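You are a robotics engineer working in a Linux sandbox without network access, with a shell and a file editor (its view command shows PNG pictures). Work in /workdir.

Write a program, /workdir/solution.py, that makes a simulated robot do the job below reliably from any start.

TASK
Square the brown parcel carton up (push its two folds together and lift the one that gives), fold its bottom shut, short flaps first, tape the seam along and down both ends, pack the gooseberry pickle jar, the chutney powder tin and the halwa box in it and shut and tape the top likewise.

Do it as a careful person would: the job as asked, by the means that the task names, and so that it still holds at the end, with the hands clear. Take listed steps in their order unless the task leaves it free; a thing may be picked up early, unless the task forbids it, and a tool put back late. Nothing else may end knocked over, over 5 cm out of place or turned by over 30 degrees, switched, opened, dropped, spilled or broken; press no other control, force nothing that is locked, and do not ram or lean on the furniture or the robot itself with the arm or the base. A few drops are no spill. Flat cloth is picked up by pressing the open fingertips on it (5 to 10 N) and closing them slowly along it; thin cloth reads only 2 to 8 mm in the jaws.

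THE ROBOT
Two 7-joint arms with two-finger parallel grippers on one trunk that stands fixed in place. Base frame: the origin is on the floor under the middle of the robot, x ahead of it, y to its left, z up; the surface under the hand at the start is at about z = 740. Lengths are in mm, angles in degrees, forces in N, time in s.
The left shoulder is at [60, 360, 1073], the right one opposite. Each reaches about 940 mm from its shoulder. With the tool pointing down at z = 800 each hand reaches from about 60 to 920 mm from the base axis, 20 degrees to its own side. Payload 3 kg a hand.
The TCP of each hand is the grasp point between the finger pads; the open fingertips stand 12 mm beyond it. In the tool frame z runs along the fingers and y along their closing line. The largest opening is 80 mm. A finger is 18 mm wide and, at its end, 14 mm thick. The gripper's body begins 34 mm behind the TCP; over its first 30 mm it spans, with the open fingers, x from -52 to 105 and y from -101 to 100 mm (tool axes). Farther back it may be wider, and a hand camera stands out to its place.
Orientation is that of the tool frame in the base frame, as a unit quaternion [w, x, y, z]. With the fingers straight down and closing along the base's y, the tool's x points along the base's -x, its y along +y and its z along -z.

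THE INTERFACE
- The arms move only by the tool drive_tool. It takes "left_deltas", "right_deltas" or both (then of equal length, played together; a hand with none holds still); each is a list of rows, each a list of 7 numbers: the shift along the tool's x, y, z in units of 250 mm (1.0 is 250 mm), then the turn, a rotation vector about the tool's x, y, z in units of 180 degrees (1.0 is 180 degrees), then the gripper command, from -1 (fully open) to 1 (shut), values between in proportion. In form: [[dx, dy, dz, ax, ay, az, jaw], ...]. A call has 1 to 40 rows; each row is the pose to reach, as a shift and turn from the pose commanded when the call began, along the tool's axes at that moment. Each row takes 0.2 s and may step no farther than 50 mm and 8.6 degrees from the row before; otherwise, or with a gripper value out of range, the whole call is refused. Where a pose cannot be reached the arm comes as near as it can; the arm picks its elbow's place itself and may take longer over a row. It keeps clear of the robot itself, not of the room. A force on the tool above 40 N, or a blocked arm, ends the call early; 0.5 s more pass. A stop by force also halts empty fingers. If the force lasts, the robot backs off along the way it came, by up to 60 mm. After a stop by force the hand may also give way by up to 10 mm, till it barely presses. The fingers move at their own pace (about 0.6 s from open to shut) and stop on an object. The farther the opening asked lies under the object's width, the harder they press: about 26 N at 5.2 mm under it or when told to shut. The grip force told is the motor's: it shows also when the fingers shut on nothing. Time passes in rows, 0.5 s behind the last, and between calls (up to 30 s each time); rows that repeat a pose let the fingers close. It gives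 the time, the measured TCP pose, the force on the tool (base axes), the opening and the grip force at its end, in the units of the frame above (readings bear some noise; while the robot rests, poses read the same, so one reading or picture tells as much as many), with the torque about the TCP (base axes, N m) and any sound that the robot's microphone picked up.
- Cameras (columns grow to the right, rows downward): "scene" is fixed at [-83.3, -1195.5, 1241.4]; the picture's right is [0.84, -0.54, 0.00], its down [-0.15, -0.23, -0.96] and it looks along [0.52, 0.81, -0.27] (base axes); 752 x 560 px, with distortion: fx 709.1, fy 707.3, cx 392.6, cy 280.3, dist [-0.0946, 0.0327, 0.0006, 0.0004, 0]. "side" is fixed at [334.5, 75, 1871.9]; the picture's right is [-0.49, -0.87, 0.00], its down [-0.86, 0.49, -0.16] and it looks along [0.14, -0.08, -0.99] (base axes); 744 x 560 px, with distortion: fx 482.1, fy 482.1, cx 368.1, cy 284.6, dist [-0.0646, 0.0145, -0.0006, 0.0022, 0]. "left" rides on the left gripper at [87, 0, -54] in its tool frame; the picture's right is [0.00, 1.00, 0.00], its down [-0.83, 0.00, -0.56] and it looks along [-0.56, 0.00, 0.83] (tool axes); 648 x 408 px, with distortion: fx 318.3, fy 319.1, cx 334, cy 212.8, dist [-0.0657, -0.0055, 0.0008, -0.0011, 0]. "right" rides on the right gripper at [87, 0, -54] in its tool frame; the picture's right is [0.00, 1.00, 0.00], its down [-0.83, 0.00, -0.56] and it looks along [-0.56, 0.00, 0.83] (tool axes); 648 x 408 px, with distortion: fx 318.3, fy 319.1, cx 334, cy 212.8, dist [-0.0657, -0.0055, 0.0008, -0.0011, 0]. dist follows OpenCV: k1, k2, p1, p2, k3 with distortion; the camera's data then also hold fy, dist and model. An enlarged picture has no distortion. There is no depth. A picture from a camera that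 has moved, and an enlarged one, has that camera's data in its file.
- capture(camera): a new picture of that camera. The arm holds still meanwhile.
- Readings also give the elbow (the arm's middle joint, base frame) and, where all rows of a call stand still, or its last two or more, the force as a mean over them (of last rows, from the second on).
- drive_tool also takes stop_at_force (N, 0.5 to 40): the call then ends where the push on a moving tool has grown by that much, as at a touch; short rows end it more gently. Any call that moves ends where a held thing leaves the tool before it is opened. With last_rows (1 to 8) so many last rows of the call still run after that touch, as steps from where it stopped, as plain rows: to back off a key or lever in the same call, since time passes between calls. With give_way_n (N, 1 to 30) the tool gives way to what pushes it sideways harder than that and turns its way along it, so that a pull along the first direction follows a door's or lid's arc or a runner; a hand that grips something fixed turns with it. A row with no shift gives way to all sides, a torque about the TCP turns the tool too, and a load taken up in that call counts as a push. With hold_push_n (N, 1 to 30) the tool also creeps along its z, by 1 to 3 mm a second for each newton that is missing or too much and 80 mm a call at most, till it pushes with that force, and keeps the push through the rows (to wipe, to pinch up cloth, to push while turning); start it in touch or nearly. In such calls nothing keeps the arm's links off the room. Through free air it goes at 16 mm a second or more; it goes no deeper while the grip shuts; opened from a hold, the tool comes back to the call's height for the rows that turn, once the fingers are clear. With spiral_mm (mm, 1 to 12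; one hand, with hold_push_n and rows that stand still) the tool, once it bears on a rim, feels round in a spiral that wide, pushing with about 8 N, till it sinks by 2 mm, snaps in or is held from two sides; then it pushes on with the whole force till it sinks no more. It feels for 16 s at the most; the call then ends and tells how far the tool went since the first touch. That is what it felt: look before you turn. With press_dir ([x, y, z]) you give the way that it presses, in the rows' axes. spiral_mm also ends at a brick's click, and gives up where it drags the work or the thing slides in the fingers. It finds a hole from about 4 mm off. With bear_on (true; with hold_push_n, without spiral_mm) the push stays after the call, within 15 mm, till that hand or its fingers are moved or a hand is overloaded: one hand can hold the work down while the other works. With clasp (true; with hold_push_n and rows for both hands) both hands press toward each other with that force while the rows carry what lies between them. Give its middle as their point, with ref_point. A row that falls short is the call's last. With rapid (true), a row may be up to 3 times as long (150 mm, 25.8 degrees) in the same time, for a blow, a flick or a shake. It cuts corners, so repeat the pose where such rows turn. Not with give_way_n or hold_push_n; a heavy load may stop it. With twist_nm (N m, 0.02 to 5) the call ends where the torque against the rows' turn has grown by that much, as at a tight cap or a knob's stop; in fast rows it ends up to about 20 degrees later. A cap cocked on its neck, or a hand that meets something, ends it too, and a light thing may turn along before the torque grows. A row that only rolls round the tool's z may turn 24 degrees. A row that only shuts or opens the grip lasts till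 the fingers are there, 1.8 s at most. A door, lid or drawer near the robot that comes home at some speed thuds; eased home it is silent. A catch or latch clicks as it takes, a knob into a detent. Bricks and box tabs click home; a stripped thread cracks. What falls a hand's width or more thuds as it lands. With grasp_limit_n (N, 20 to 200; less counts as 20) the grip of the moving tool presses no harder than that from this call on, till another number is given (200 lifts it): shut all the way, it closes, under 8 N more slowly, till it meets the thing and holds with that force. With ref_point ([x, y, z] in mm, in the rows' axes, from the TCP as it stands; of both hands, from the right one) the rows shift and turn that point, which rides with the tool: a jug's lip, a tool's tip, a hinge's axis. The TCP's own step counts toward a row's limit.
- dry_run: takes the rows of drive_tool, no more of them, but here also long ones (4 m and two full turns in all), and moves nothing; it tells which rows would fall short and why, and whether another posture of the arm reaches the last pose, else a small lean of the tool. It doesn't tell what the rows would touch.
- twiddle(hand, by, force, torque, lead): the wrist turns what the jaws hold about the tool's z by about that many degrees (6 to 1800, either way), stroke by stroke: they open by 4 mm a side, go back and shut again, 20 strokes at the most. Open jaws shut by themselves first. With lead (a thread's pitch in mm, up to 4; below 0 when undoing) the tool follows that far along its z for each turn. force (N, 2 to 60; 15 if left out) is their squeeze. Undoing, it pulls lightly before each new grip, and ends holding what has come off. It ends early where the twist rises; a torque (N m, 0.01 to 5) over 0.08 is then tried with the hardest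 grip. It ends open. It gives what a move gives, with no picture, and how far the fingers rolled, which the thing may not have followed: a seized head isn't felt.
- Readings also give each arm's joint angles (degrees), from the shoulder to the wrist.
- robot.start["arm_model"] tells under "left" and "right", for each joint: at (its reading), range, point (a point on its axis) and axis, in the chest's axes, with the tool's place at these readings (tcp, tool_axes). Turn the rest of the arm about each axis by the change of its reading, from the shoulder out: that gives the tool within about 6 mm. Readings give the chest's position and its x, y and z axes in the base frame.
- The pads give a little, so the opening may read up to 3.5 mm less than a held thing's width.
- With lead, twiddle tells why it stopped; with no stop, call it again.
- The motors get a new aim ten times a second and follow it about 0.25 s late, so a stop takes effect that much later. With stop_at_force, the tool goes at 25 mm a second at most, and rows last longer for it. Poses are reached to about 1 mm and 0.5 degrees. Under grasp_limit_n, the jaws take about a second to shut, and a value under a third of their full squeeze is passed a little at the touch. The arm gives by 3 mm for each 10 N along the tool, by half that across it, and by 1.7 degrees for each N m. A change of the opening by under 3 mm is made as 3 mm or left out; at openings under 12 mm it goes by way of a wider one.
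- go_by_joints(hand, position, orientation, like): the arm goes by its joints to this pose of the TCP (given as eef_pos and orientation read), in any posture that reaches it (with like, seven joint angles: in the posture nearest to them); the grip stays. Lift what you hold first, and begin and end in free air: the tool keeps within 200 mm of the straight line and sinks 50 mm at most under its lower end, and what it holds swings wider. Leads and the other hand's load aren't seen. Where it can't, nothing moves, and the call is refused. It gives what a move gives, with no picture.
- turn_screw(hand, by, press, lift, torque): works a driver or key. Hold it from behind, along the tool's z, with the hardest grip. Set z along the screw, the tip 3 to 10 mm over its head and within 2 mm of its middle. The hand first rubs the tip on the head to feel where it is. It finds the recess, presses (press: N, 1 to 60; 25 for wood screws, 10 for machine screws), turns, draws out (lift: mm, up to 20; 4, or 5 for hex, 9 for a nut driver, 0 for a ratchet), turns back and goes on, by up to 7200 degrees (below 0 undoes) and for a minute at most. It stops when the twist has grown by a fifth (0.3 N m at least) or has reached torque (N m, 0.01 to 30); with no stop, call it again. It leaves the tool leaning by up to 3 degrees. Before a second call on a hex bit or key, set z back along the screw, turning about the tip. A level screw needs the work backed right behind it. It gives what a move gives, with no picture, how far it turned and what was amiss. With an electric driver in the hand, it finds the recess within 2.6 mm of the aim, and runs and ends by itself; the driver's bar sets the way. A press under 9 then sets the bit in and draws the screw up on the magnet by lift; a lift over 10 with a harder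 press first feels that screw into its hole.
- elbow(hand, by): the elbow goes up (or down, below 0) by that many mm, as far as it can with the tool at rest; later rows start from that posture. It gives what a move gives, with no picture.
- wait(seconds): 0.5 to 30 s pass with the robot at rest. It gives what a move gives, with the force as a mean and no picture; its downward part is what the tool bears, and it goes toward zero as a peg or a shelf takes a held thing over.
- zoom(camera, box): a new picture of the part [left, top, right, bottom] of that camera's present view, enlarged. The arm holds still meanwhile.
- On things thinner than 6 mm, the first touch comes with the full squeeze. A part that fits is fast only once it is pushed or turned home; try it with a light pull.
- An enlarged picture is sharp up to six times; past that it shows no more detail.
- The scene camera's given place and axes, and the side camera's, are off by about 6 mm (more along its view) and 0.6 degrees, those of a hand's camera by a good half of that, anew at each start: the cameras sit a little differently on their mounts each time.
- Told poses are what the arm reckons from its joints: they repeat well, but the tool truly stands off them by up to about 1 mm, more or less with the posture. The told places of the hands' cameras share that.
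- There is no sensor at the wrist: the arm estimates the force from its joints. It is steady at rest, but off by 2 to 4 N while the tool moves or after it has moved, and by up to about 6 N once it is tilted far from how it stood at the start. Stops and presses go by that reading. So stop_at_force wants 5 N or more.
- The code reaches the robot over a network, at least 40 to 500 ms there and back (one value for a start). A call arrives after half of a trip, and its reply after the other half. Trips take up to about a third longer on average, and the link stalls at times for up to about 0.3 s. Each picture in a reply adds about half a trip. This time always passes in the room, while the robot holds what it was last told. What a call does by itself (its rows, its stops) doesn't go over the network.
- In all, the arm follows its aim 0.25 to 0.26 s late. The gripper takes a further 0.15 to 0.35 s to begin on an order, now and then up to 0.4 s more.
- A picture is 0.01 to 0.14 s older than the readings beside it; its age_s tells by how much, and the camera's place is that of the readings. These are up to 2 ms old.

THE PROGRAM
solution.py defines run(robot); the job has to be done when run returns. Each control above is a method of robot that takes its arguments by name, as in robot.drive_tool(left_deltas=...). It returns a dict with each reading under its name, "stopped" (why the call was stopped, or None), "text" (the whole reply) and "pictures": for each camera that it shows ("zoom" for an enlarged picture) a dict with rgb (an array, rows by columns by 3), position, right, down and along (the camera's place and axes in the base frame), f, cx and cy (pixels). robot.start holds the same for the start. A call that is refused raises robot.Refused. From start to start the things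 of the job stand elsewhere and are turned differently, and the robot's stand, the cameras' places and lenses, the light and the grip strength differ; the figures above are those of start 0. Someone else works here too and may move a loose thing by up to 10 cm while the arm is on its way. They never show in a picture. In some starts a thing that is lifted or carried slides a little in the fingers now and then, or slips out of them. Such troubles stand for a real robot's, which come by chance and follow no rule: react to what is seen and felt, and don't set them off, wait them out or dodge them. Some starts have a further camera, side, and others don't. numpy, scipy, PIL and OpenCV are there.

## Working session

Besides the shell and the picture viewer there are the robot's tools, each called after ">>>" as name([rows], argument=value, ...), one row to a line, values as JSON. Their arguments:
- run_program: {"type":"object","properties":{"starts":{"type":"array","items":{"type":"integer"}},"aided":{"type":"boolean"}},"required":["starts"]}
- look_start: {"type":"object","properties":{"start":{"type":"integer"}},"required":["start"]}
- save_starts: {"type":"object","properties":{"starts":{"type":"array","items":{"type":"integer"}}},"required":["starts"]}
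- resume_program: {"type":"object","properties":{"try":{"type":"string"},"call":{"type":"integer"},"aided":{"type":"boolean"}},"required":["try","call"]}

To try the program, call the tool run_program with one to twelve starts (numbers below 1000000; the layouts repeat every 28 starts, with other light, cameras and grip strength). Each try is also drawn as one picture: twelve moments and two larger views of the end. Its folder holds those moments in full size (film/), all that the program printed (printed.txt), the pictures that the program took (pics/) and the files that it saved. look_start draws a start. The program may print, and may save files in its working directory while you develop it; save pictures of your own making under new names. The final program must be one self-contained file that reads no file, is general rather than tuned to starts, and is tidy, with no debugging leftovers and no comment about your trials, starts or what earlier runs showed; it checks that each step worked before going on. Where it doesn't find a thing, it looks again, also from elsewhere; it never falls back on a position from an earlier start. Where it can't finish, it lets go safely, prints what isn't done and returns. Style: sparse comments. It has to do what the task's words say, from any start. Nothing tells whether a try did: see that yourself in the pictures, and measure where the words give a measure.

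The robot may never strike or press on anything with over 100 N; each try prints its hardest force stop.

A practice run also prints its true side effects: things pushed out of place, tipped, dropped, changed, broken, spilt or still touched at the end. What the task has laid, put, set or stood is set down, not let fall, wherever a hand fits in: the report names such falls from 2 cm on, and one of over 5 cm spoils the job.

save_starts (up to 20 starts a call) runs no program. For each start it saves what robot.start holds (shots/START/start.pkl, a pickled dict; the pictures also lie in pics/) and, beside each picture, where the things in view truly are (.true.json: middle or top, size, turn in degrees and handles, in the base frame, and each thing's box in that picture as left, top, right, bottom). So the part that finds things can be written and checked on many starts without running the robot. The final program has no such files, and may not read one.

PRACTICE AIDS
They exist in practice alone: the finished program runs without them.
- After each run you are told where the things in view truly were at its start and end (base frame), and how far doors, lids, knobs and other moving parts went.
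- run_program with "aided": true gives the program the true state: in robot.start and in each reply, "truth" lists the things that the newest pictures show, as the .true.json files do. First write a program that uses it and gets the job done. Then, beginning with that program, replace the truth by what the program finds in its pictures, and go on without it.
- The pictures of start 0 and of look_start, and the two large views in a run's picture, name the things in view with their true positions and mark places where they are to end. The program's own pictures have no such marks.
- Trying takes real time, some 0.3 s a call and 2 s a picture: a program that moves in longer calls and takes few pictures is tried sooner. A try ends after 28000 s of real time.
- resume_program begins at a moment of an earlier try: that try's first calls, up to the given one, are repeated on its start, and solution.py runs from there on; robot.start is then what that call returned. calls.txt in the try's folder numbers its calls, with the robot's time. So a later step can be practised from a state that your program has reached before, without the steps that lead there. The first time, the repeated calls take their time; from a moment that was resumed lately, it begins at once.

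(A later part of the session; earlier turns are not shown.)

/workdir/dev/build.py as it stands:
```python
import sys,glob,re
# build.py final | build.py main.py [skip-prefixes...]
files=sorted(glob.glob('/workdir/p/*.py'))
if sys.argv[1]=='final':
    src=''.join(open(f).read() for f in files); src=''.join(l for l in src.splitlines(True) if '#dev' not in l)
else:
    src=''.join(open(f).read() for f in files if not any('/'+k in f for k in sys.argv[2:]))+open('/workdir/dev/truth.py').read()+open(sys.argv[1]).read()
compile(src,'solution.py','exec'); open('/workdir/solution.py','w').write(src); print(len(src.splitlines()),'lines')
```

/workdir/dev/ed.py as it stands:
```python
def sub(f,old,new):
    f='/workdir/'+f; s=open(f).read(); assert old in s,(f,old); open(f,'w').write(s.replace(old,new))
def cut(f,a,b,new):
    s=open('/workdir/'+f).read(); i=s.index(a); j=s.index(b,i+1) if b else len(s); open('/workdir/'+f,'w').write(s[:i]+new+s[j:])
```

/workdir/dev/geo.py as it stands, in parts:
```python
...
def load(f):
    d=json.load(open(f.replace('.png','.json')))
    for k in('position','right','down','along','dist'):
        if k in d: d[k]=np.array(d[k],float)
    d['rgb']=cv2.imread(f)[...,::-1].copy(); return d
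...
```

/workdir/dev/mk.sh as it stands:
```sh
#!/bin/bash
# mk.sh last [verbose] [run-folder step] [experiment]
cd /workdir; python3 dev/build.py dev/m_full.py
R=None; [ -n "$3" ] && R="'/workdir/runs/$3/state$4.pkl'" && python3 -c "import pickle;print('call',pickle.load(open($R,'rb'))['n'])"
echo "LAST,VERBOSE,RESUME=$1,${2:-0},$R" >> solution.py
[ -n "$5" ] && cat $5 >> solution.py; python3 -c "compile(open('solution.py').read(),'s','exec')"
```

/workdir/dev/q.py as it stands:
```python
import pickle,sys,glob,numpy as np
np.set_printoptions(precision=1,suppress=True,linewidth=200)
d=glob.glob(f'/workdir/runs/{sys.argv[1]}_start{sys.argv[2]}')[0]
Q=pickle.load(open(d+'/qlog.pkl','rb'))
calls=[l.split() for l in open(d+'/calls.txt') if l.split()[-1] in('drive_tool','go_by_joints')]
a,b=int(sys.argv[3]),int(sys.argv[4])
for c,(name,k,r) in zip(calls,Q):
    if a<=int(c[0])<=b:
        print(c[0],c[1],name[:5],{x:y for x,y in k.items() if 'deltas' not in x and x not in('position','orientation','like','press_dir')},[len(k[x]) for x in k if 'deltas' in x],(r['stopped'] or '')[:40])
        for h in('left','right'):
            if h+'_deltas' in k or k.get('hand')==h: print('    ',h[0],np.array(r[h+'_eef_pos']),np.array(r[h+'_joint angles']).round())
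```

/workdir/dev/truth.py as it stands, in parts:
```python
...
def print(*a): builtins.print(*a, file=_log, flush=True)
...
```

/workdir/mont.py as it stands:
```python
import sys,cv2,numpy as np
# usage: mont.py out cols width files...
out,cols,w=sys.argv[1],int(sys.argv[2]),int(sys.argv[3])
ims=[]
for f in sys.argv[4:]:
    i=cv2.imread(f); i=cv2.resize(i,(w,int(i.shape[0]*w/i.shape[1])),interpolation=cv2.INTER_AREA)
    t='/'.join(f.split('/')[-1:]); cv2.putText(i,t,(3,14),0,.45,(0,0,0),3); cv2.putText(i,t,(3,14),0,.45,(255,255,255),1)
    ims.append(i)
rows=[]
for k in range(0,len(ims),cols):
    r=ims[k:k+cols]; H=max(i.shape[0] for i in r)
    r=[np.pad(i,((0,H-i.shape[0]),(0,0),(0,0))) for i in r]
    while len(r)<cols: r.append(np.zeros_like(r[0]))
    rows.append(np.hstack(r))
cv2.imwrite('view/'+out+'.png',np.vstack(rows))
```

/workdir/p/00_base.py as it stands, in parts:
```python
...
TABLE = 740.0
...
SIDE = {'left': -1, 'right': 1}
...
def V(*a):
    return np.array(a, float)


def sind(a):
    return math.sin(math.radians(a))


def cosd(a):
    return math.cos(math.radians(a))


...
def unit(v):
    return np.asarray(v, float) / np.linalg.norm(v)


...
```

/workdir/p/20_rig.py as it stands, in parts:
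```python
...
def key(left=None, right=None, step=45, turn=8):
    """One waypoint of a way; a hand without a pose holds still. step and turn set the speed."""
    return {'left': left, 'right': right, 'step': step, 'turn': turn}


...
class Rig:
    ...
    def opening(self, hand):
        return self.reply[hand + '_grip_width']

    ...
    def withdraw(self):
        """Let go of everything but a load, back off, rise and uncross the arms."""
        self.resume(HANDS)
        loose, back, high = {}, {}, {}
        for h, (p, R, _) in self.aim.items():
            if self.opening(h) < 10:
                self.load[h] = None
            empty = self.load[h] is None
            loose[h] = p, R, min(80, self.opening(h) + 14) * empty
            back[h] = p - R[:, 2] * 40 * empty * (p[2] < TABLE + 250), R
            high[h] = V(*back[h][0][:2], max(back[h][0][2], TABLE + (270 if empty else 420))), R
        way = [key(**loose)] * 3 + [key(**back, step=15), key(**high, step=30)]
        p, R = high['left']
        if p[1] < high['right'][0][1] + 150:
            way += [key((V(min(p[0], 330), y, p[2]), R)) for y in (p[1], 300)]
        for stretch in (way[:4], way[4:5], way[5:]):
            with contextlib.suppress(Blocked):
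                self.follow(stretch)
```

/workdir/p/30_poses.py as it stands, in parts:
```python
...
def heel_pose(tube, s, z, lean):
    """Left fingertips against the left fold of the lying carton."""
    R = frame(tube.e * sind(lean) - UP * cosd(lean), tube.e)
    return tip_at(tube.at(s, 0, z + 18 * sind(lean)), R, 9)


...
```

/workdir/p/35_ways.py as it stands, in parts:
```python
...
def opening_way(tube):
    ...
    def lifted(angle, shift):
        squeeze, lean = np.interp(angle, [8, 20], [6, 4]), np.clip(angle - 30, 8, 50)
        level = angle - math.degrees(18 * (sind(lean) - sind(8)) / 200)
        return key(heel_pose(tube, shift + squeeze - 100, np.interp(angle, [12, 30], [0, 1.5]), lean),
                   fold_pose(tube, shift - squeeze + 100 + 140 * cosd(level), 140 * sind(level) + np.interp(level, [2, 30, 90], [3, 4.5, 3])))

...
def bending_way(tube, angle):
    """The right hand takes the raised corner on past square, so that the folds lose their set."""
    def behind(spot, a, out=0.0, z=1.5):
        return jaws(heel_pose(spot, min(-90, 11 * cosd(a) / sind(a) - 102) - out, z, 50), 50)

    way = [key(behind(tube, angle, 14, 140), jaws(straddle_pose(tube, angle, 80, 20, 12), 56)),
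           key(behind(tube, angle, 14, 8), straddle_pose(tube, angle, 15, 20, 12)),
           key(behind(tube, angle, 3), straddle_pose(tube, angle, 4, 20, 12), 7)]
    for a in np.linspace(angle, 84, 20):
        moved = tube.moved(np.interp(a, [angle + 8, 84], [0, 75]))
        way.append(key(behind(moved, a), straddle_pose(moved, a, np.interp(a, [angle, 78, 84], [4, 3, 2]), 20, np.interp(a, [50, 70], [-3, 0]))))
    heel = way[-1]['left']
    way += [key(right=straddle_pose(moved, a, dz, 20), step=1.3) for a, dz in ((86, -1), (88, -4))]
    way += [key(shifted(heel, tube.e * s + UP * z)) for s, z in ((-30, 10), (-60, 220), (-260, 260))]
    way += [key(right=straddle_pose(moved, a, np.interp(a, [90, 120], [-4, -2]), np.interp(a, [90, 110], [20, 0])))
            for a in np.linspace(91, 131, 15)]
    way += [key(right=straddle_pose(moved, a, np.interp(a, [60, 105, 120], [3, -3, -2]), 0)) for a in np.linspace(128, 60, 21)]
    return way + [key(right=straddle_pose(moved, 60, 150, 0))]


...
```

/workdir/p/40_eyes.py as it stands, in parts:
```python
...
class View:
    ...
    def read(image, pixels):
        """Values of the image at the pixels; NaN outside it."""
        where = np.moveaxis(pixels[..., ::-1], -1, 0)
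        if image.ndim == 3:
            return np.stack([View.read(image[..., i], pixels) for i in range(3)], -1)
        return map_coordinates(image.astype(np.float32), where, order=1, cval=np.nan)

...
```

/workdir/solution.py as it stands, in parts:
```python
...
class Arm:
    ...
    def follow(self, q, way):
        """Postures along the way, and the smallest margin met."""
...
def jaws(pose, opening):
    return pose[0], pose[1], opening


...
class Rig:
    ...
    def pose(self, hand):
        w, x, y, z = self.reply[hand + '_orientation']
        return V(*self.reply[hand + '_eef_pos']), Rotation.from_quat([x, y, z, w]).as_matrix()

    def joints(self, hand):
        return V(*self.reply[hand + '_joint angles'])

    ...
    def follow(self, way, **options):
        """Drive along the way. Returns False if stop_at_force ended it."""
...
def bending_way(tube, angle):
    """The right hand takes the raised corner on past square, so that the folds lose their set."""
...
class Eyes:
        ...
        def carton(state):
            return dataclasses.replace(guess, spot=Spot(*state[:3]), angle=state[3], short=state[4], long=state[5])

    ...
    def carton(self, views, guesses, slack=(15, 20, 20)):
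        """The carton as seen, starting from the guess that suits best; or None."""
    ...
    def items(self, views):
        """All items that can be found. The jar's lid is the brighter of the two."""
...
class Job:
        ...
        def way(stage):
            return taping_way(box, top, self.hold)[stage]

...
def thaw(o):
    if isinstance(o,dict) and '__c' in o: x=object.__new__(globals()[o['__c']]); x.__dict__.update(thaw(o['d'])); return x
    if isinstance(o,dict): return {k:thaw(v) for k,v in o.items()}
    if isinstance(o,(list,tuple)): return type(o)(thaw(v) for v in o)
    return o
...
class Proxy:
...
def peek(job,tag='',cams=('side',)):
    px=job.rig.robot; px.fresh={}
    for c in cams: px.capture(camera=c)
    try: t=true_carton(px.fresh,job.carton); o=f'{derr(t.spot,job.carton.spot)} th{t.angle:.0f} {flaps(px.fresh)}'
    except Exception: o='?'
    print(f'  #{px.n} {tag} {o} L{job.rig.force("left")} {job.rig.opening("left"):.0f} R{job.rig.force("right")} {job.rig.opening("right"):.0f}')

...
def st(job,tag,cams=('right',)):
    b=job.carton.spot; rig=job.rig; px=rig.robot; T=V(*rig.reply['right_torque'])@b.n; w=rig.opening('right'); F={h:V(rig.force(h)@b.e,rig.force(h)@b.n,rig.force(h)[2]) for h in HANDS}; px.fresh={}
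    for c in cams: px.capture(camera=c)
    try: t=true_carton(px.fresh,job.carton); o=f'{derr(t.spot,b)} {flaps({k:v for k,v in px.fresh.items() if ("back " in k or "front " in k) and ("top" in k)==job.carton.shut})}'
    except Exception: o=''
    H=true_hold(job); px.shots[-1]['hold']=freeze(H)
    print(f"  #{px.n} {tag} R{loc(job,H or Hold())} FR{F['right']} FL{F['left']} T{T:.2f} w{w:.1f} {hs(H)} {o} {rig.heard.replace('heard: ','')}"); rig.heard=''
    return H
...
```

```bash
cd /workdir && cut -c1-220 runs/100_start56/log.txt | head -14;  python3 - <<'E'
import glob
from PIL import Image
fs=sorted(glob.glob('/workdir/runs/100_start56/pics/*_scene.png'))[-7:]
W=Image.new('RGB',(4*400,2*300))
for i,f in enumerate(fs): W.paste(Image.open(f).crop((300,200,600,425)).resize((400,300)),(i%4*400,i//4*300))
W.save('/workdir/view/a.png')
E
```

```text
== 2 square the carton #52 t0 real0
  #56 i3 dL[ 0.1  1.  -0. ] dR[-0.5 -2.3 -0.2] (0.9,2.2,0.4) th31 bb=0 bt=0 fb=1 lb=-1 lt=-1 rb=0 rt=0 L[ 0.5 -1.7 -0.2] 50 R[0.5 0.4 0.1] 56
  #58 i6 dL[-0.4  1.6  0.1] dR[-0.2 -1.8 -0.6] (3.1,2.3,0.0) th38 bb=0 bt=0 fb=1 lb=-1 lt=-1 rb=0 rt=0 L[-0.1  0.   0.5] 50 R[ 1.7 -0.1 -0.2] 56
  #60 i9 dL[-0.1  1.9  0.8] dR[-0.  -2.1 -0.6] (10.8,2.0,0.1) th45 bb=0 bt=0 fb=1 ft=1 lb=-1 lt=-1 rb=0 rt=0 L[0.6 1.8 4.3] 50 R[ 0.2 -0.4 -0.8] 56
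  #62 i12 dL[-0.2  1.4  1.4] dR[-0.1 -2.4 -0.4] (22.6,2.3,0.1) th51 bb=0 bt=0 fb=1 ft=1 lb=-1 lt=-1 rb=0 rt=0 L[0.1 1.1 3.7] 50 R[ 0.3 -1.5 -0.7] 56
  #64 i15 dL[-0.1  2.7  2.1] dR[ 0.1 -2.4 -0.3] (34.8,2.2,0.1) th58 bb=0 bt=0 fb=1 ft=1 lb=-1 lt=-1 rb=0 rt=0 L[-0.5  2.4  6.5] 50 R[-1.6  0.1 -0.9] 56
  #66 i18 dL[-0.4  1.7 -0.9] dR[-0.2 -1.5 -0.3] (51.4,2.6,-0.1) th66 bb=0 bt=0 fb=1 ft=1 lb=-1 lt=-1 rb=0 rt=0 L[-0.5  0.5  1.3] 50 R[ 0.3 -1.5 -0.5] 56
  #68 i21 dL[ 0.1  2.5 -0.1] dR[ 0.4 -1.9  0.6] (64.3,2.9,0.0) th74 bb=0 bt=0 fb=1 ft=1 lb=-1 lt=-1 rb=0 rt=0 L[-0.4  2.8  0.7] 50 R[-1.3 -2.5 -1.3] 57
Traceback (most recent call last):
  File "solution.py", line 1830, in run
    print(f'== {i} {name} #{px.n} t{px.t:.0f} real{time.time()-t0:.0f}'); job.perform(step,test)
                                                                          ~~~~~~~~~~~^^^^^^^^^^^
  File "solution.py", line 1441, in perform
    action()
```

View /workdir/view/a.png

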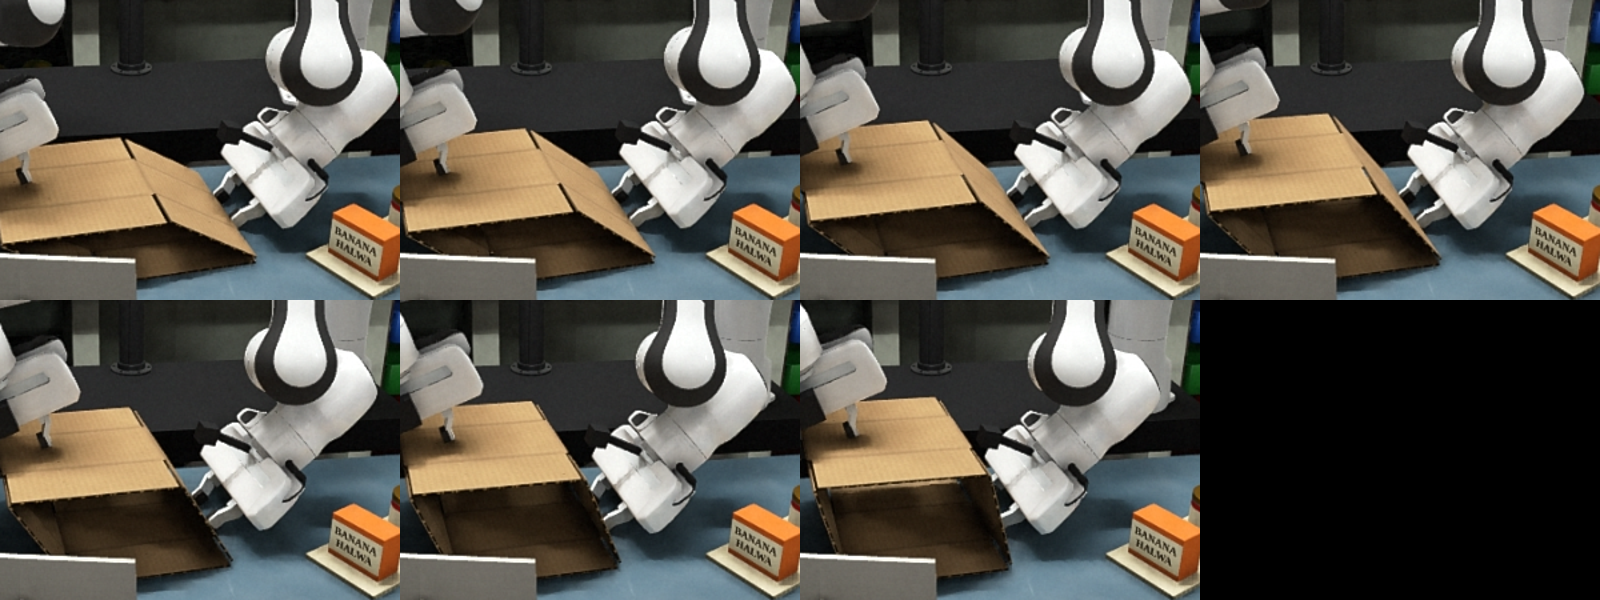

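```bash
cd /workdir && cut -c1-220 runs/100_start56/log.txt | tail -12; tail -5 runs/100_start56/calls.txt; python3 - <<'E'
import pickle,numpy as np
np.set_printoptions(precision=1,suppress=True,linewidth=200)
Q=pickle.load(open('/workdir/runs/100_start56/qlog.pkl','rb'))
for name,k,r in Q[-3:]: print([len(k[x]) for x in k if 'deltas' in x],r)
E
```

```text
                                                                          ~~~~~~~~~~~^^^^^^^^^^^
  File "solution.py", line 1441, in perform
    action()
    ~~~~~~^^
  File "solution.py", line 1518, in square
    self.do(bending_way(self.carton.spot, self.carton.angle))
    ~~~~~~~^^^^^^^^^^^^^^^^^^^^^^^^^^^^^^^^^^^^^^^^^^^^^^^^^^
  File "solution.py", line 1875, in do2
    raise Failed('x')
<run_path>.Failed: x

== end #69 t143 real30
65 139.4 s drive_tool
66 139.5 s capture
67 140.7 s drive_tool
68 140.8 s capture
69 142.8 s drive_tool
[3, 3] {'stopped': None, 'left_eef_pos': [455.1, 11.1, 755.2], 'left_orientation': [0.284, 0.674, -0.606, 0.313], 'left_joint angles': [46.4, 33.1, -11.3, 130.9, 118.0, 45.3, 23.3], 'right_eef_pos': [480.1, -231.1, 883.5], 'right_orientation': [-0.009, -0.051, 0.984, 0.172], 'right_joint angles': [69.8, 4.3, -55.4, 147.8, 43.7, 34.7, -28.8]}
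[3, 3] {'stopped': None, 'left_eef_pos': [456.9, -0.4, 756.0], 'left_orientation': [0.283, 0.674, -0.607, 0.313], 'left_joint angles': [48.2, 33.8, -11.9, 129.5, 118.6, 44.8, 24.4], 'right_eef_pos': [480.2, -226.5, 889.4], 'right_orientation': [-0.009, -0.051, 0.984, 0.172], 'right_joint angles': [70.3, 2.9, -55.5, 147.9, 41.4, 34.4, -26.5]}
[7, 7] {'stopped': None, 'left_eef_pos': [457.5, -9.7, 755.5], 'left_orientation': [0.283, 0.674, -0.607, 0.313], 'left_joint angles': [48.6, 34.3, -11.5, 128.5, 119.0, 44.2, 24.9], 'right_eef_pos': [479.2, -218.0, 887.9], 'right_orientation': [-0.009, -0.051, 0.983, 0.174], 'right_joint angles': [70.6, 3.6, -54.6, 147.6, 42.9, 34.3, -26.6]}
```

```bash
cd /workdir && cat > /tmp/e2.py <<'E'
def run(robot):
    px=Proxy(robot,69); st=pickle.load(open('/workdir/runs/097_start56/state2.pkl','rb')); px.start=dict(st['start'],**{k:v for k,v in robot.start.items() if k not in('arm_model',)})
    job=Job(px); rig=job.rig; job.carton=thaw(st['job'])['carton']; way=bending_way(job.carton.spot,job.carton.angle)
    rig.aim['left']=jaws(way[22]['left'],50); rig.aim['right']=jaws(way[23]['right'],56)
    for a,b in ((24,25),(25,28),(28,30),(30,32),(32,34),(34,37),(37,40),(40,43)):
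        rig.follow(way[a:b]); r=rig.pose('right')[0]-rig.aim['right'][0]
        peek(job,f'i{b} dR{r} q{rig.joints("right").round()}',('scene',))
E
dev/mk.sh 1 0 "" "" /tmp/e2.py; echo "NOTES=0" >> solution.py
```

```text
1866 lines
```

>>> resume_program(try="100_start56", call=69, aided=true)

```text
start 56: the program ran to its end; ended at 156 s after 16 calls; force stops 0; side effects: parcel back is still touched; picture: runs/101_start56/film.png
truly, at the start (base frame, mm): brown parcel carton middle [439.0, -9.0, 742.0], turned -83.0 degrees; gooseberry pickle jar middle [520.0, 349.0, 782.0], turned -154.0 degrees; brown parcel carton inside top [394.0, -14.0, 813.0], turned -83.0 degrees; chutney powder tin middle [560.0, 269.0, 783.0], turned -154.0 degrees; halwa box middle [600.0, 188.0, 778.0], turned -154.0 degrees; brown parcel carton back top flap middle [542.0, -137.0, 751.0], turned to 0.0 degrees (shut 90.0, open 0.0); brown parcel carton right top flap middle [542.0, -167.0, 744.0], turned to -0.0 degrees (shut 90.0, open 0.0); carton leaflet middle [834.0, -346.0, 873.0], turned -101.0 degrees; food board middle [560.0, 269.0, 744.0], turned -154.0 degrees; blue tape gun middle [518.0, -354.0, 769.0], turned 17.0 degrees; brown parcel carton back wall middle [456.0, -147.0, 751.0], turned to 178.0 degrees (shut 90.0, open 0.0); brown parcel carton right wall middle [460.0, -178.0, 744.0], turned to 2.0 degrees (shut 90.0, open 0.0); brown parcel carton front top flap middle [524.0, 2.0, 742.0], turned to 0.0 degrees (shut 90.0, open 0.0); brown parcel carton left top flap middle [517.0, 32.0, 748.0], turned to 0.0 degrees (shut 90.0, open 0.0); yellow school t-shirt middle [829.0, 70.0, 775.0], its own corners (two of the hem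, then the upper outer ends) [[748.0, 75.0, 742.0], [824.0, 93.0, 741.0], [845.0, -28.0, 741.0], [768.0, 143.0, 743.0]], the middle of its top edge [921.0, 17.0, 742.0], 17% lying open; brown parcel carton right bottom flap middle [378.0, -188.0, 744.0], turned to -0.0 degrees (shut 90.0, open 0.0)
truly, at the end (base frame, mm): brown parcel carton middle [472.0, -131.0, 742.0], turned -84.0 degrees; gooseberry pickle jar middle [520.0, 349.0, 782.0], turned -154.0 degrees; brown parcel carton inside top [428.0, -136.0, 813.0], turned -84.0 degrees; chutney powder tin middle [560.0, 269.0, 783.0], turned -154.0 degrees; halwa box middle [600.0, 188.0, 778.0], turned -154.0 degrees; brown parcel carton back wall middle [462.0, -38.0, 849.0], turned to 47.7 degrees (shut 90.0, open 0.0); brown parcel carton right wall middle [478.0, -185.0, 797.0], turned to 132.3 degrees (shut 90.0, open 0.0); brown parcel carton back bottom flap middle [377.0, -47.0, 849.0], turned to 0.1 degrees (shut 90.0, open 0.0); brown parcel carton back top flap middle [548.0, -29.0, 849.0], turned to 0.3 degrees (shut 90.0, open 0.0); brown parcel carton right bottom flap middle [396.0, -194.0, 796.0], turned to 0.3 degrees (shut 90.0, open 0.0); brown parcel carton right top flap middle [560.0, -177.0, 796.0], turned to 0.1 degrees (shut 90.0, open 0.0); brown parcel carton left wall middle [457.0, 16.0, 794.0], turned to 132.3 degrees (shut 90.0, open 0.0); brown parcel carton front bottom flap middle [386.0, -140.0, 742.0], turned to 0.8 degrees (shut 90.0, open 0.0); brown parcel carton front top flap middle [558.0, -122.0, 742.0], turned to 1.1 degrees (shut 90.0, open 0.0); brown parcel carton left bottom flap middle [375.0, 8.0, 794.0], turned to -0.8 degrees (shut 90.0, open 0.0); brown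 parcel carton left top flap middle [539.0, 25.0, 794.0], turned to -0.7 degrees (shut 90.0, open 0.0)
truly, parts that move: brown parcel carton back top flap turns from 90 (shut) to 0 (open) degrees: 0 at the start, 0 to 0.3 on the way, 0.3 at the end; brown parcel carton right top flap turns from 90 (shut) to 0 (open) degrees: -0 at the start, -0 to 0.1 on the way, 0.1 at the end; brown parcel carton back wall turns from 90 (shut) to 0 (open) degrees: 178 at the start, 47.7 to 178 on the way, 47.7 at the end; brown parcel carton right wall turns from 90 (shut) to 0 (open) degrees: 2 at the start, 2 to 132.3 on the way, 132.3 at the end; brown parcel carton front top flap turns from 90 (shut) to 0 (open) degrees: 0 at the start, 0 to 1.1 on the way, 1.1 at the end; brown parcel carton left top flap turns from 90 (shut) to 0 (open) degrees: 0 at the start, -0.7 to 0 on the way, -0.7 at the end; brown parcel carton right bottom flap turns from 90 (shut) to 0 (open) degrees: -0 at the start, -0 to 0.3 on the way, 0.3 at the end; brown parcel carton back bottom flap turns from 90 (shut) to 0 (open) degrees: 0.1 at the start, 0.1 to 0.1 on the way, 0.1 at the end
```

```bash
cd /workdir && sed -E 's/ (bb|bt|fb|ft|lb|lt|rb|rt)=-?[0-9]+//g' runs/101_start56/log.txt | cut -c1-200; python3 dev/q.py 097 56 53 58; python3 dev/q.py 097 56 63 68
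```

```text
  #71 i25 dR[ 0.5 -3.9  3.5] q[ 71.   4. -54. 148.  43.  34. -26.] (75.0,3.0,0.0) th86 L[-0.3  3.  -0.8] 50 R[-5.6 -6.4 13.6] 58
  #73 i28 dR[ 0.6 -2.4  3.1] q[ 71.   4. -54. 148.  44.  34. -27.] (75.1,3.0,0.0) th87 L[-0.1 -1.2  1.4] 50 R[-1.8 -1.4 11.2] 58
  #75 i30 dR[ 0.6 -2.4  3. ] q[ 73.   3. -54. 148.  38.  32. -19.] (74.7,3.0,0.0) th93 L[-0.2 -1.1  1.3] 50 R[-1.1 -0.7  8.6] 59
  #77 i32 dR[ 0.8 -1.4  3.3] q[ 76.   3. -54. 148.  27.  30.  -7.] (74.7,3.1,0.1) th99 L[-0.1 -0.8  1.5] 50 R[-1.2  0.   8.8] 58
  #79 i34 dR[0.4 0.3 3.1] q[ 80.   5. -54. 146.  17.  30.   4.] (74.7,3.1,0.1) th105 L[ 0.1 -0.8  1.5] 50 R[-1.8  0.9 10.8] 56
  #81 i37 dR[0.4 0.5 3. ] q[ 85.   9. -56. 144.  15.  32.  11.] (74.8,3.0,0.1) th113 L[ 0.4 -0.7  1.3] 50 R[-0.9  2.8  8.9] 56
  #83 i40 dR[-0.2 -0.9  1.1] q[ 84.  12. -53. 143.  19.  31.   9.] (80.1,2.4,0.0) th124 L[ 0.4 -0.9  1.4] 50 R[-0.5  2.7  4. ] 56
  #85 i43 dR[-0.1 -1.4  0.1] q[ 82.  16. -49. 141.  24.  30.   8.] (80.1,2.2,0.1) th132 L[ 0.4 -0.8  1.3] 50 R[0.9 1.6 1.8] 56
54 132.2 drive {} [31, 31] 
     l [449.5  67.4 894.5] [ 46.   6. -16. 145.  98.  40.  39.]
     r [ 482.9 -262.5  904.3] [ 65.  -2. -56. 149.  32.  36. -24.]
55 140.8 drive {} [40, 40] 
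     l [452.   42.9 933.3] [ 46.   2. -13. 144.  94.  37.  47.]
     r [ 478.2 -211.9  884.7] [ 70.   4. -53. 148.  44.  34. -27.]
56 149.4 drive {} [40, 40] 
     l [ 430.3  247.9 1015.6] [ 28. -26. -28. 158.  52.  51.  62.]
     r [ 482.6 -259.9  890.5] [ 78.   0. -64. 150.   0.  30.   7.]
57 151.2 drive {} [6, 6] 
     l [ 430.5  248.1 1015.7] [ 28. -26. -28. 158.  52.  51.  62.]
     r [ 484.2 -274.1 1031. ] [ 65. -27. -51. 142. -25.  58.  25.]
64 166.2 drive {} [31, 31] 
     l [448.3  80.3 895.4] [ 43.   5. -15. 146.  96.  41.  39.]
     r [ 480.6 -244.4  910.5] [ 93. -22. -86. 150.  -4.  31.   5.]
65 174.8 drive {} [40, 40] 
     l [450.3  56.6 934.4] [ 42.   1. -11. 146.  92.  38.  47.]
     r [ 476.7 -199.3  888. ] [110. -22. -98. 150.  -2.  25.   7.]
66 183.4 drive {} [40, 40] 
     l [ 430.5  261.2 1017.6] [ 24. -26. -27. 158.  50.  53.  61.]
     r [ 481.2 -247.   889.4] [106. -14. -95. 148. -26.  33.  28.]
67 185.4 drive {} [6, 6] 
     l [ 430.5  261.  1017.6] [ 24. -26. -27. 158.  50.  53.  61.]
     r [ 482.  -261.7 1029.8] [ 75. -32. -58. 142. -31.  61.  31.]
```

```bash
cd /workdir && cat > /tmp/e2.py <<'E'
def run(robot):
    px=Proxy(robot,55); st=pickle.load(open('/workdir/runs/097_start56/state2.pkl','rb')); px.start=dict(st['start'],**{k:v for k,v in robot.start.items() if k not in('arm_model',)})
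    job=Job(px); rig=job.rig; job.carton=thaw(st['job'])['carton']
    peek(job,f'{rig.pose("right")[0]}',('scene','side'))
E
dev/mk.sh 1 0 "" "" /tmp/e2.py; echo "NOTES=0" >> solution.py
```

```text
1866 lines
```

>>> resume_program(try="097_start56", call=55, aided=true)

```text
start 56: the program ran to its end; ended at 141 s after 2 calls; force stops 0; side effects: none; picture: runs/102_start56/film.png
truly, at the start (base frame, mm): brown parcel carton middle [439.0, -9.0, 742.0], turned -83.0 degrees; gooseberry pickle jar middle [520.0, 349.0, 782.0], turned -154.0 degrees; brown parcel carton inside top [394.0, -14.0, 813.0], turned -83.0 degrees; chutney powder tin middle [560.0, 269.0, 783.0], turned -154.0 degrees; halwa box middle [600.0, 188.0, 778.0], turned -154.0 degrees; brown parcel carton back top flap middle [542.0, -137.0, 751.0], turned to 0.0 degrees (shut 90.0, open 0.0); brown parcel carton right top flap middle [542.0, -167.0, 744.0], turned to -0.0 degrees (shut 90.0, open 0.0); carton leaflet middle [834.0, -346.0, 873.0], turned -101.0 degrees; food board middle [560.0, 269.0, 744.0], turned -154.0 degrees; blue tape gun middle [518.0, -354.0, 769.0], turned 17.0 degrees; brown parcel carton back wall middle [456.0, -147.0, 751.0], turned to 178.0 degrees (shut 90.0, open 0.0); brown parcel carton right wall middle [460.0, -178.0, 744.0], turned to 2.0 degrees (shut 90.0, open 0.0); brown parcel carton front top flap middle [524.0, 2.0, 742.0], turned to 0.0 degrees (shut 90.0, open 0.0); brown parcel carton left top flap middle [517.0, 32.0, 748.0], turned to 0.0 degrees (shut 90.0, open 0.0); yellow school t-shirt middle [829.0, 70.0, 775.0], its own corners (two of the hem, then the upper outer ends) [[748.0, 75.0, 742.0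], [824.0, 93.0, 741.0], [845.0, -28.0, 741.0], [768.0, 143.0, 743.0]], the middle of its top edge [921.0, 17.0, 742.0], 17% lying open; brown parcel carton right bottom flap middle [378.0, -188.0, 744.0], turned to -0.0 degrees (shut 90.0, open 0.0)
truly, at the end (base frame, mm): brown parcel carton middle [463.0, -40.0, 742.0], turned -84.0 degrees; gooseberry pickle jar middle [520.0, 349.0, 782.0], turned -154.0 degrees; brown parcel carton inside top [418.0, -44.0, 813.0], turned -84.0 degrees; chutney powder tin middle [560.0, 269.0, 783.0], turned -154.0 degrees; halwa box middle [600.0, 188.0, 778.0], turned -154.0 degrees; brown parcel carton back wall middle [474.0, -153.0, 827.0], turned to 144.7 degrees (shut 90.0, open 0.0); brown parcel carton right wall middle [479.0, -197.0, 783.0], turned to 35.3 degrees (shut 90.0, open 0.0); brown parcel carton back bottom flap middle [388.0, -162.0, 827.0], turned to 0.1 degrees (shut 90.0, open 0.0); brown parcel carton back top flap middle [560.0, -144.0, 826.0], turned to 0.3 degrees (shut 90.0, open 0.0); brown parcel carton right bottom flap middle [397.0, -205.0, 783.0], turned to 0.3 degrees (shut 90.0, open 0.0); brown parcel carton right top flap middle [561.0, -188.0, 783.0], turned to 0.1 degrees (shut 90.0, open 0.0); brown parcel carton left wall middle [458.0, 4.0, 786.0], turned to 35.3 degrees (shut 90.0, open 0.0); brown parcel carton left bottom flap middle [376.0, -4.0, 786.0], turned to -0.8 degrees (shut 90.0, open 0.0); brown parcel carton left top flap middle [540.0, 13.0, 786.0], turned to -0.7 degrees (shut 90.0, open 0.0); blue tape gun middle [518.0, -354.0, 769.0], turned 17.0 degrees; brown parcel carton front bottom flap middle [377.0, -49.0, 742.0], turned to 0.8 degrees (shut 90.0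, open 0.0)
truly, parts that move: brown parcel carton back top flap turns from 90 (shut) to 0 (open) degrees: 0 at the start, 0 to 0.3 on the way, 0.3 at the end; brown parcel carton right top flap turns from 90 (shut) to 0 (open) degrees: -0 at the start, -0 to 0.1 on the way, 0.1 at the end; brown parcel carton back wall turns from 90 (shut) to 0 (open) degrees: 178 at the start, 144.7 to 178 on the way, 144.7 at the end; brown parcel carton right wall turns from 90 (shut) to 0 (open) degrees: 2 at the start, 2 to 35.3 on the way, 35.3 at the end; brown parcel carton front top flap turns from 90 (shut) to 0 (open) degrees: 0 at the start, 0 to 0 on the way, 0 at the end; brown parcel carton left top flap turns from 90 (shut) to 0 (open) degrees: 0 at the start, -0.7 to 0 on the way, -0.7 at the end; brown parcel carton right bottom flap turns from 90 (shut) to 0 (open) degrees: -0 at the start, -0 to 0.3 on the way, 0.3 at the end; brown parcel carton back bottom flap turns from 90 (shut) to 0 (open) degrees: 0.1 at the start, 0.1 to 0.1 on the way, 0.1 at the end
```

```bash
cd /workdir && python3 - <<'E'
exec(open('dev/ed.py').read())
f='p/35_ways.py'
sub(f,"np.interp(angle, [12, 30], [0, 1.5]), lean)","np.interp(angle, [12, 26, 38], [0, 1.5, 4]), lean)")
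sub(f,"""    def behind(spot, a, out=0.0, z=1.5):
        return jaws(heel_pose(spot, min(-90, 11 * cosd(a) / sind(a) - 102) - out, z, 50), 50)
""","""    def behind(spot, a, out=0.0, z=3.5):
        return jaws(heel_pose(spot, min(-87, 13 * cosd(a) / sind(a) - 102) - out, z, 50), 50)
""")
sub(f,"for a, dz in ((86, -1), (88, -4))]","for a, dz in ((86, -1), *[(88, -6.5)] * 8)]")
sub(f,"np.interp(a, [90, 120], [-4, -2])","np.interp(a, [90, 120], [-6.5, -2.5])")
sub('p/20_rig.py','''        loose, back, high = {}, {}, {}
        for h, (p, R, _) in self.aim.items():
            if self.opening(h) < 10:
                self.load[h] = None
            empty = self.load[h] is None
            loose[h] = p, R, min(80, self.opening(h) + 14) * empty
            back[h] = p - R[:, 2] * 40 * empty * (p[2] < TABLE + 250), R
''','''        loose, back, high = {}, {}, {}
        apart = unit((self.aim['right'][0] - self.aim['left'][0]) * V(1, 1, 0)) * all(p[2] < TABLE + 250 for p, _, _ in self.aim.values())
        for h, (p, R, _) in self.aim.items():
            if self.opening(h) < 10:
                self.load[h] = None
            empty = self.load[h] is None
            loose[h] = p + apart * SIDE[h] * 15 * empty, R, min(80, self.opening(h) + 14) * empty
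            back[h] = loose[h][0] - R[:, 2] * 40 * empty * (p[2] < TABLE + 250), R
''')
sub('p/20_rig.py',"way = [key(**loose)] * 3 + [key(**back, step=15)","way = [key(**loose, step=6)] * 3 + [key(**back, step=15)")
E
sed -n '/== 7 /,/== end/p' runs/097_start57/log.txt | grep -v "dry\|go_by" | sed -E 's/ (bb|fb|lb|rb)=-?[0-9]+//g' | cut -c1-200 | grep -v "q0.[0-6]" | head -48; ls runs/097_start57/film; python3 mont.py a 3 600 runs/097_start57/film/0[3-8]*.png
```

```text
== 7 turn the carton over #152 t365 real548
  #161 fit (435.9,-171.6,269.6) th93 ly s2 l2 q0.99 from(-7.3,1.8,-0.6) err(5.4,-1.5,0.0) true th87 ly ft=-0 lt=1 rt=0
== 8 stand the carton on its bottom #161 t398 real598
  #173 fit (463.9,-107.1,237.6) th92 up s-3 l-1 q0.93 from(4.6,-1.7,0.4) err(2.1,1.0,0.1) true th87 up bt=1 ft=1 lt=1 rt=0
== 9 spread the top flaps #173 t426 real634
  #182 fit (460.8,-103.0,237.7) th93 up s-3 l-58 q0.80 from(1.8,4.8,-0.1) err(2.3,1.9,-0.0) true th87 up bt=-56 ft=-60 lt=1 rt=0
  #182 fit (459.8,-102.5,237.8) th92 up s-3 l-57 q0.80 from(1.7,5.9,-0.2) err(2.5,0.8,0.0) true th87 up bt=-56 ft=-60 lt=1 rt=0
  #182 fit (460.8,-103.0,237.7) th93 up s-3 l-58 q0.80 from(3.6,13.1,-12.1) err(2.3,1.9,-0.0) true th87 up bt=-56 ft=-60 lt=1 rt=0
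== 10 pack the halwa box #182 t444 real663
item halwa 0.89 0.95 0.0
  #189 halwa ('(594.4,187.2,-1.4)', np.int64(68)) ('(-3.6,1.2,-1.4)', 68.0)
   #199 MOVED halwa box by[-136. -293.    3.] to[ 462. -107.  781.] [749.0, 812.0]
  #200 fit (460.7,-102.8,237.8) th93 up s-3 l-58 q0.79 from(0.2,-0.9,-0.1) err(2.2,1.9,-0.0) true th87 up bt=-56 ft=-60 lt=1 rt=0
inside halwa 0.9963921308517456
== 11 pack the gooseberry pickle jar #200 t477 real703
item goose 0.77 0.69 0.0
  #207 goose ('(591.3,5.5,-0.1)', np.int64(76)) ('(-5.7,-0.5,-0.1)', 76.0)
   #217 MOVED gooseberry by[-179. -161.    1.] to[ 418. -155.  783.] [748.0, 818.0]
  #218 fit (457.2,-107.3,238.5) th92 up s-3 l-58 q0.80 from(-5.6,0.6,-0.6) err(2.4,1.5,-0.0) true th87 up bt=-56 ft=-60 lt=2 rt=0
inside goose 1.0
== 12 pack the chutney powder tin #218 t513 real748
item chutn 1.0 0.97 0.0
  #225 chutn ('(593.6,96.2,-0.0)', np.int64(78)) ('(-3.4,0.2,-0.0)', 78.0)
   #235 MOVED chutney po by[-100. -159.    5.] to[497. -63. 788.] [752.0, 825.0]
  #236 fit (457.3,-107.4,238.5) th92 up s-3 l-58 q0.81 from(-0.1,-0.1,-0.0) err(2.5,1.6,0.0) true th87 up bt=-56 ft=-60 lt=1 rt=0
inside chutn 0.9947197437286377
== 13 fold the short top flaps #236 t549 real788
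   #240 t563 drive  8 L[-2.7 -2.3  5.2] 0 R[-2.1  2.9  6.1] 0  stopped in row 8 (left hand): the force on the tool changed by as much as was asked; the c
  #246 fit (457.3,-107.0,238.1) th93 up s55 l-58 q0.85 from(0.3,0.1,0.4) err(2.2,1.8,-0.2) true th87 up bt=-56 ft=-60 lt=55 rt=55
  #246 fit (457.3,-107.1,238.1) th93 up s35 l-58 q0.82 from(0.3,0.1,0.4) err(2.2,1.8,-0.2) true th87 up bt=-56 ft=-60 lt=55 rt=55
== 14 fold the long top flaps #246 t573 real818
  #256 fit (458.6,-106.5,237.3) th92 up s82 l39 q0.97 from(1.1,-0.8,0.8) err(1.3,0.5,0.0) true th87 up bt=41 ft=41 lt=88 rt=90
== 15 tape the top #256 t607 real873
   #260 MOVED blue tape  by[ 156. -347. -384.] to[ 464. -541.  769.] [740.0, 798.0]
gun 0.8912330269813538 0.9032258064516129
  #260 gun (462.5,-543.2,9.1) (-1.9,-1.9,-0.9)
   #266 MOVED blue tape  by[-154.  342.  314.] to[ 310. -199. 1083.] [919.0, 1248.0]
hold [ 18.2 177.2   1.2] 240 329
   #297 t695 drive  30 L[-3.1 -2.   4. ] 54 R[-2.5  1.6 -2.7] 22  stopped in row 28 (left hand): the force on the tool passed its limit at 51 N (the reading
Interrupted: stopped in row 28 (left hand): the force on the tool passed its limit at 51 N (the readings are from after the stop); the commanded pose is now the measured one
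   #308 MOVED gooseberry by[62. 39. -2.] to[ 480. -116.  781.] [747.0, 815.0]
   #308 MOVED chutney po by[106. -78.  -6.] to[ 605. -142.  782.] [747.0, 817.0]
   #308 MOVED halwa box by[ 74. -17.  -4.] to[ 534. -129.  777.] [747.0, 807.0]
  #309 fit (538.9,-124.6,174.3) th92 up s82 l1 q0.81 from(-19.8,0.0,19.1) err(2.0,2.4,-3.1) true th92 up bt=1 ft=-38 rt=58
   #327 MOVED food board by[48. -6.  0.] to[645.  90. 744.] [740.0, 748.0]
   #332 MOVED blue tape  by[ 166. -342. -314.] to[ 476. -541.  769.] [740.0, 798.0]
gun 0.9765427708625793 0.9322033898305084
  #332 gun (474.8,-543.3,8.8) (-1.6,-2.1,-0.2)
00_0s.png
01_46s.png
02_95s.png
03_125s.png
04_194s.png
05_279s.png
06_397s.png
07_557s.png
08_768s.png
09_900s.png
10_1054s.png
11_1228s.png
```

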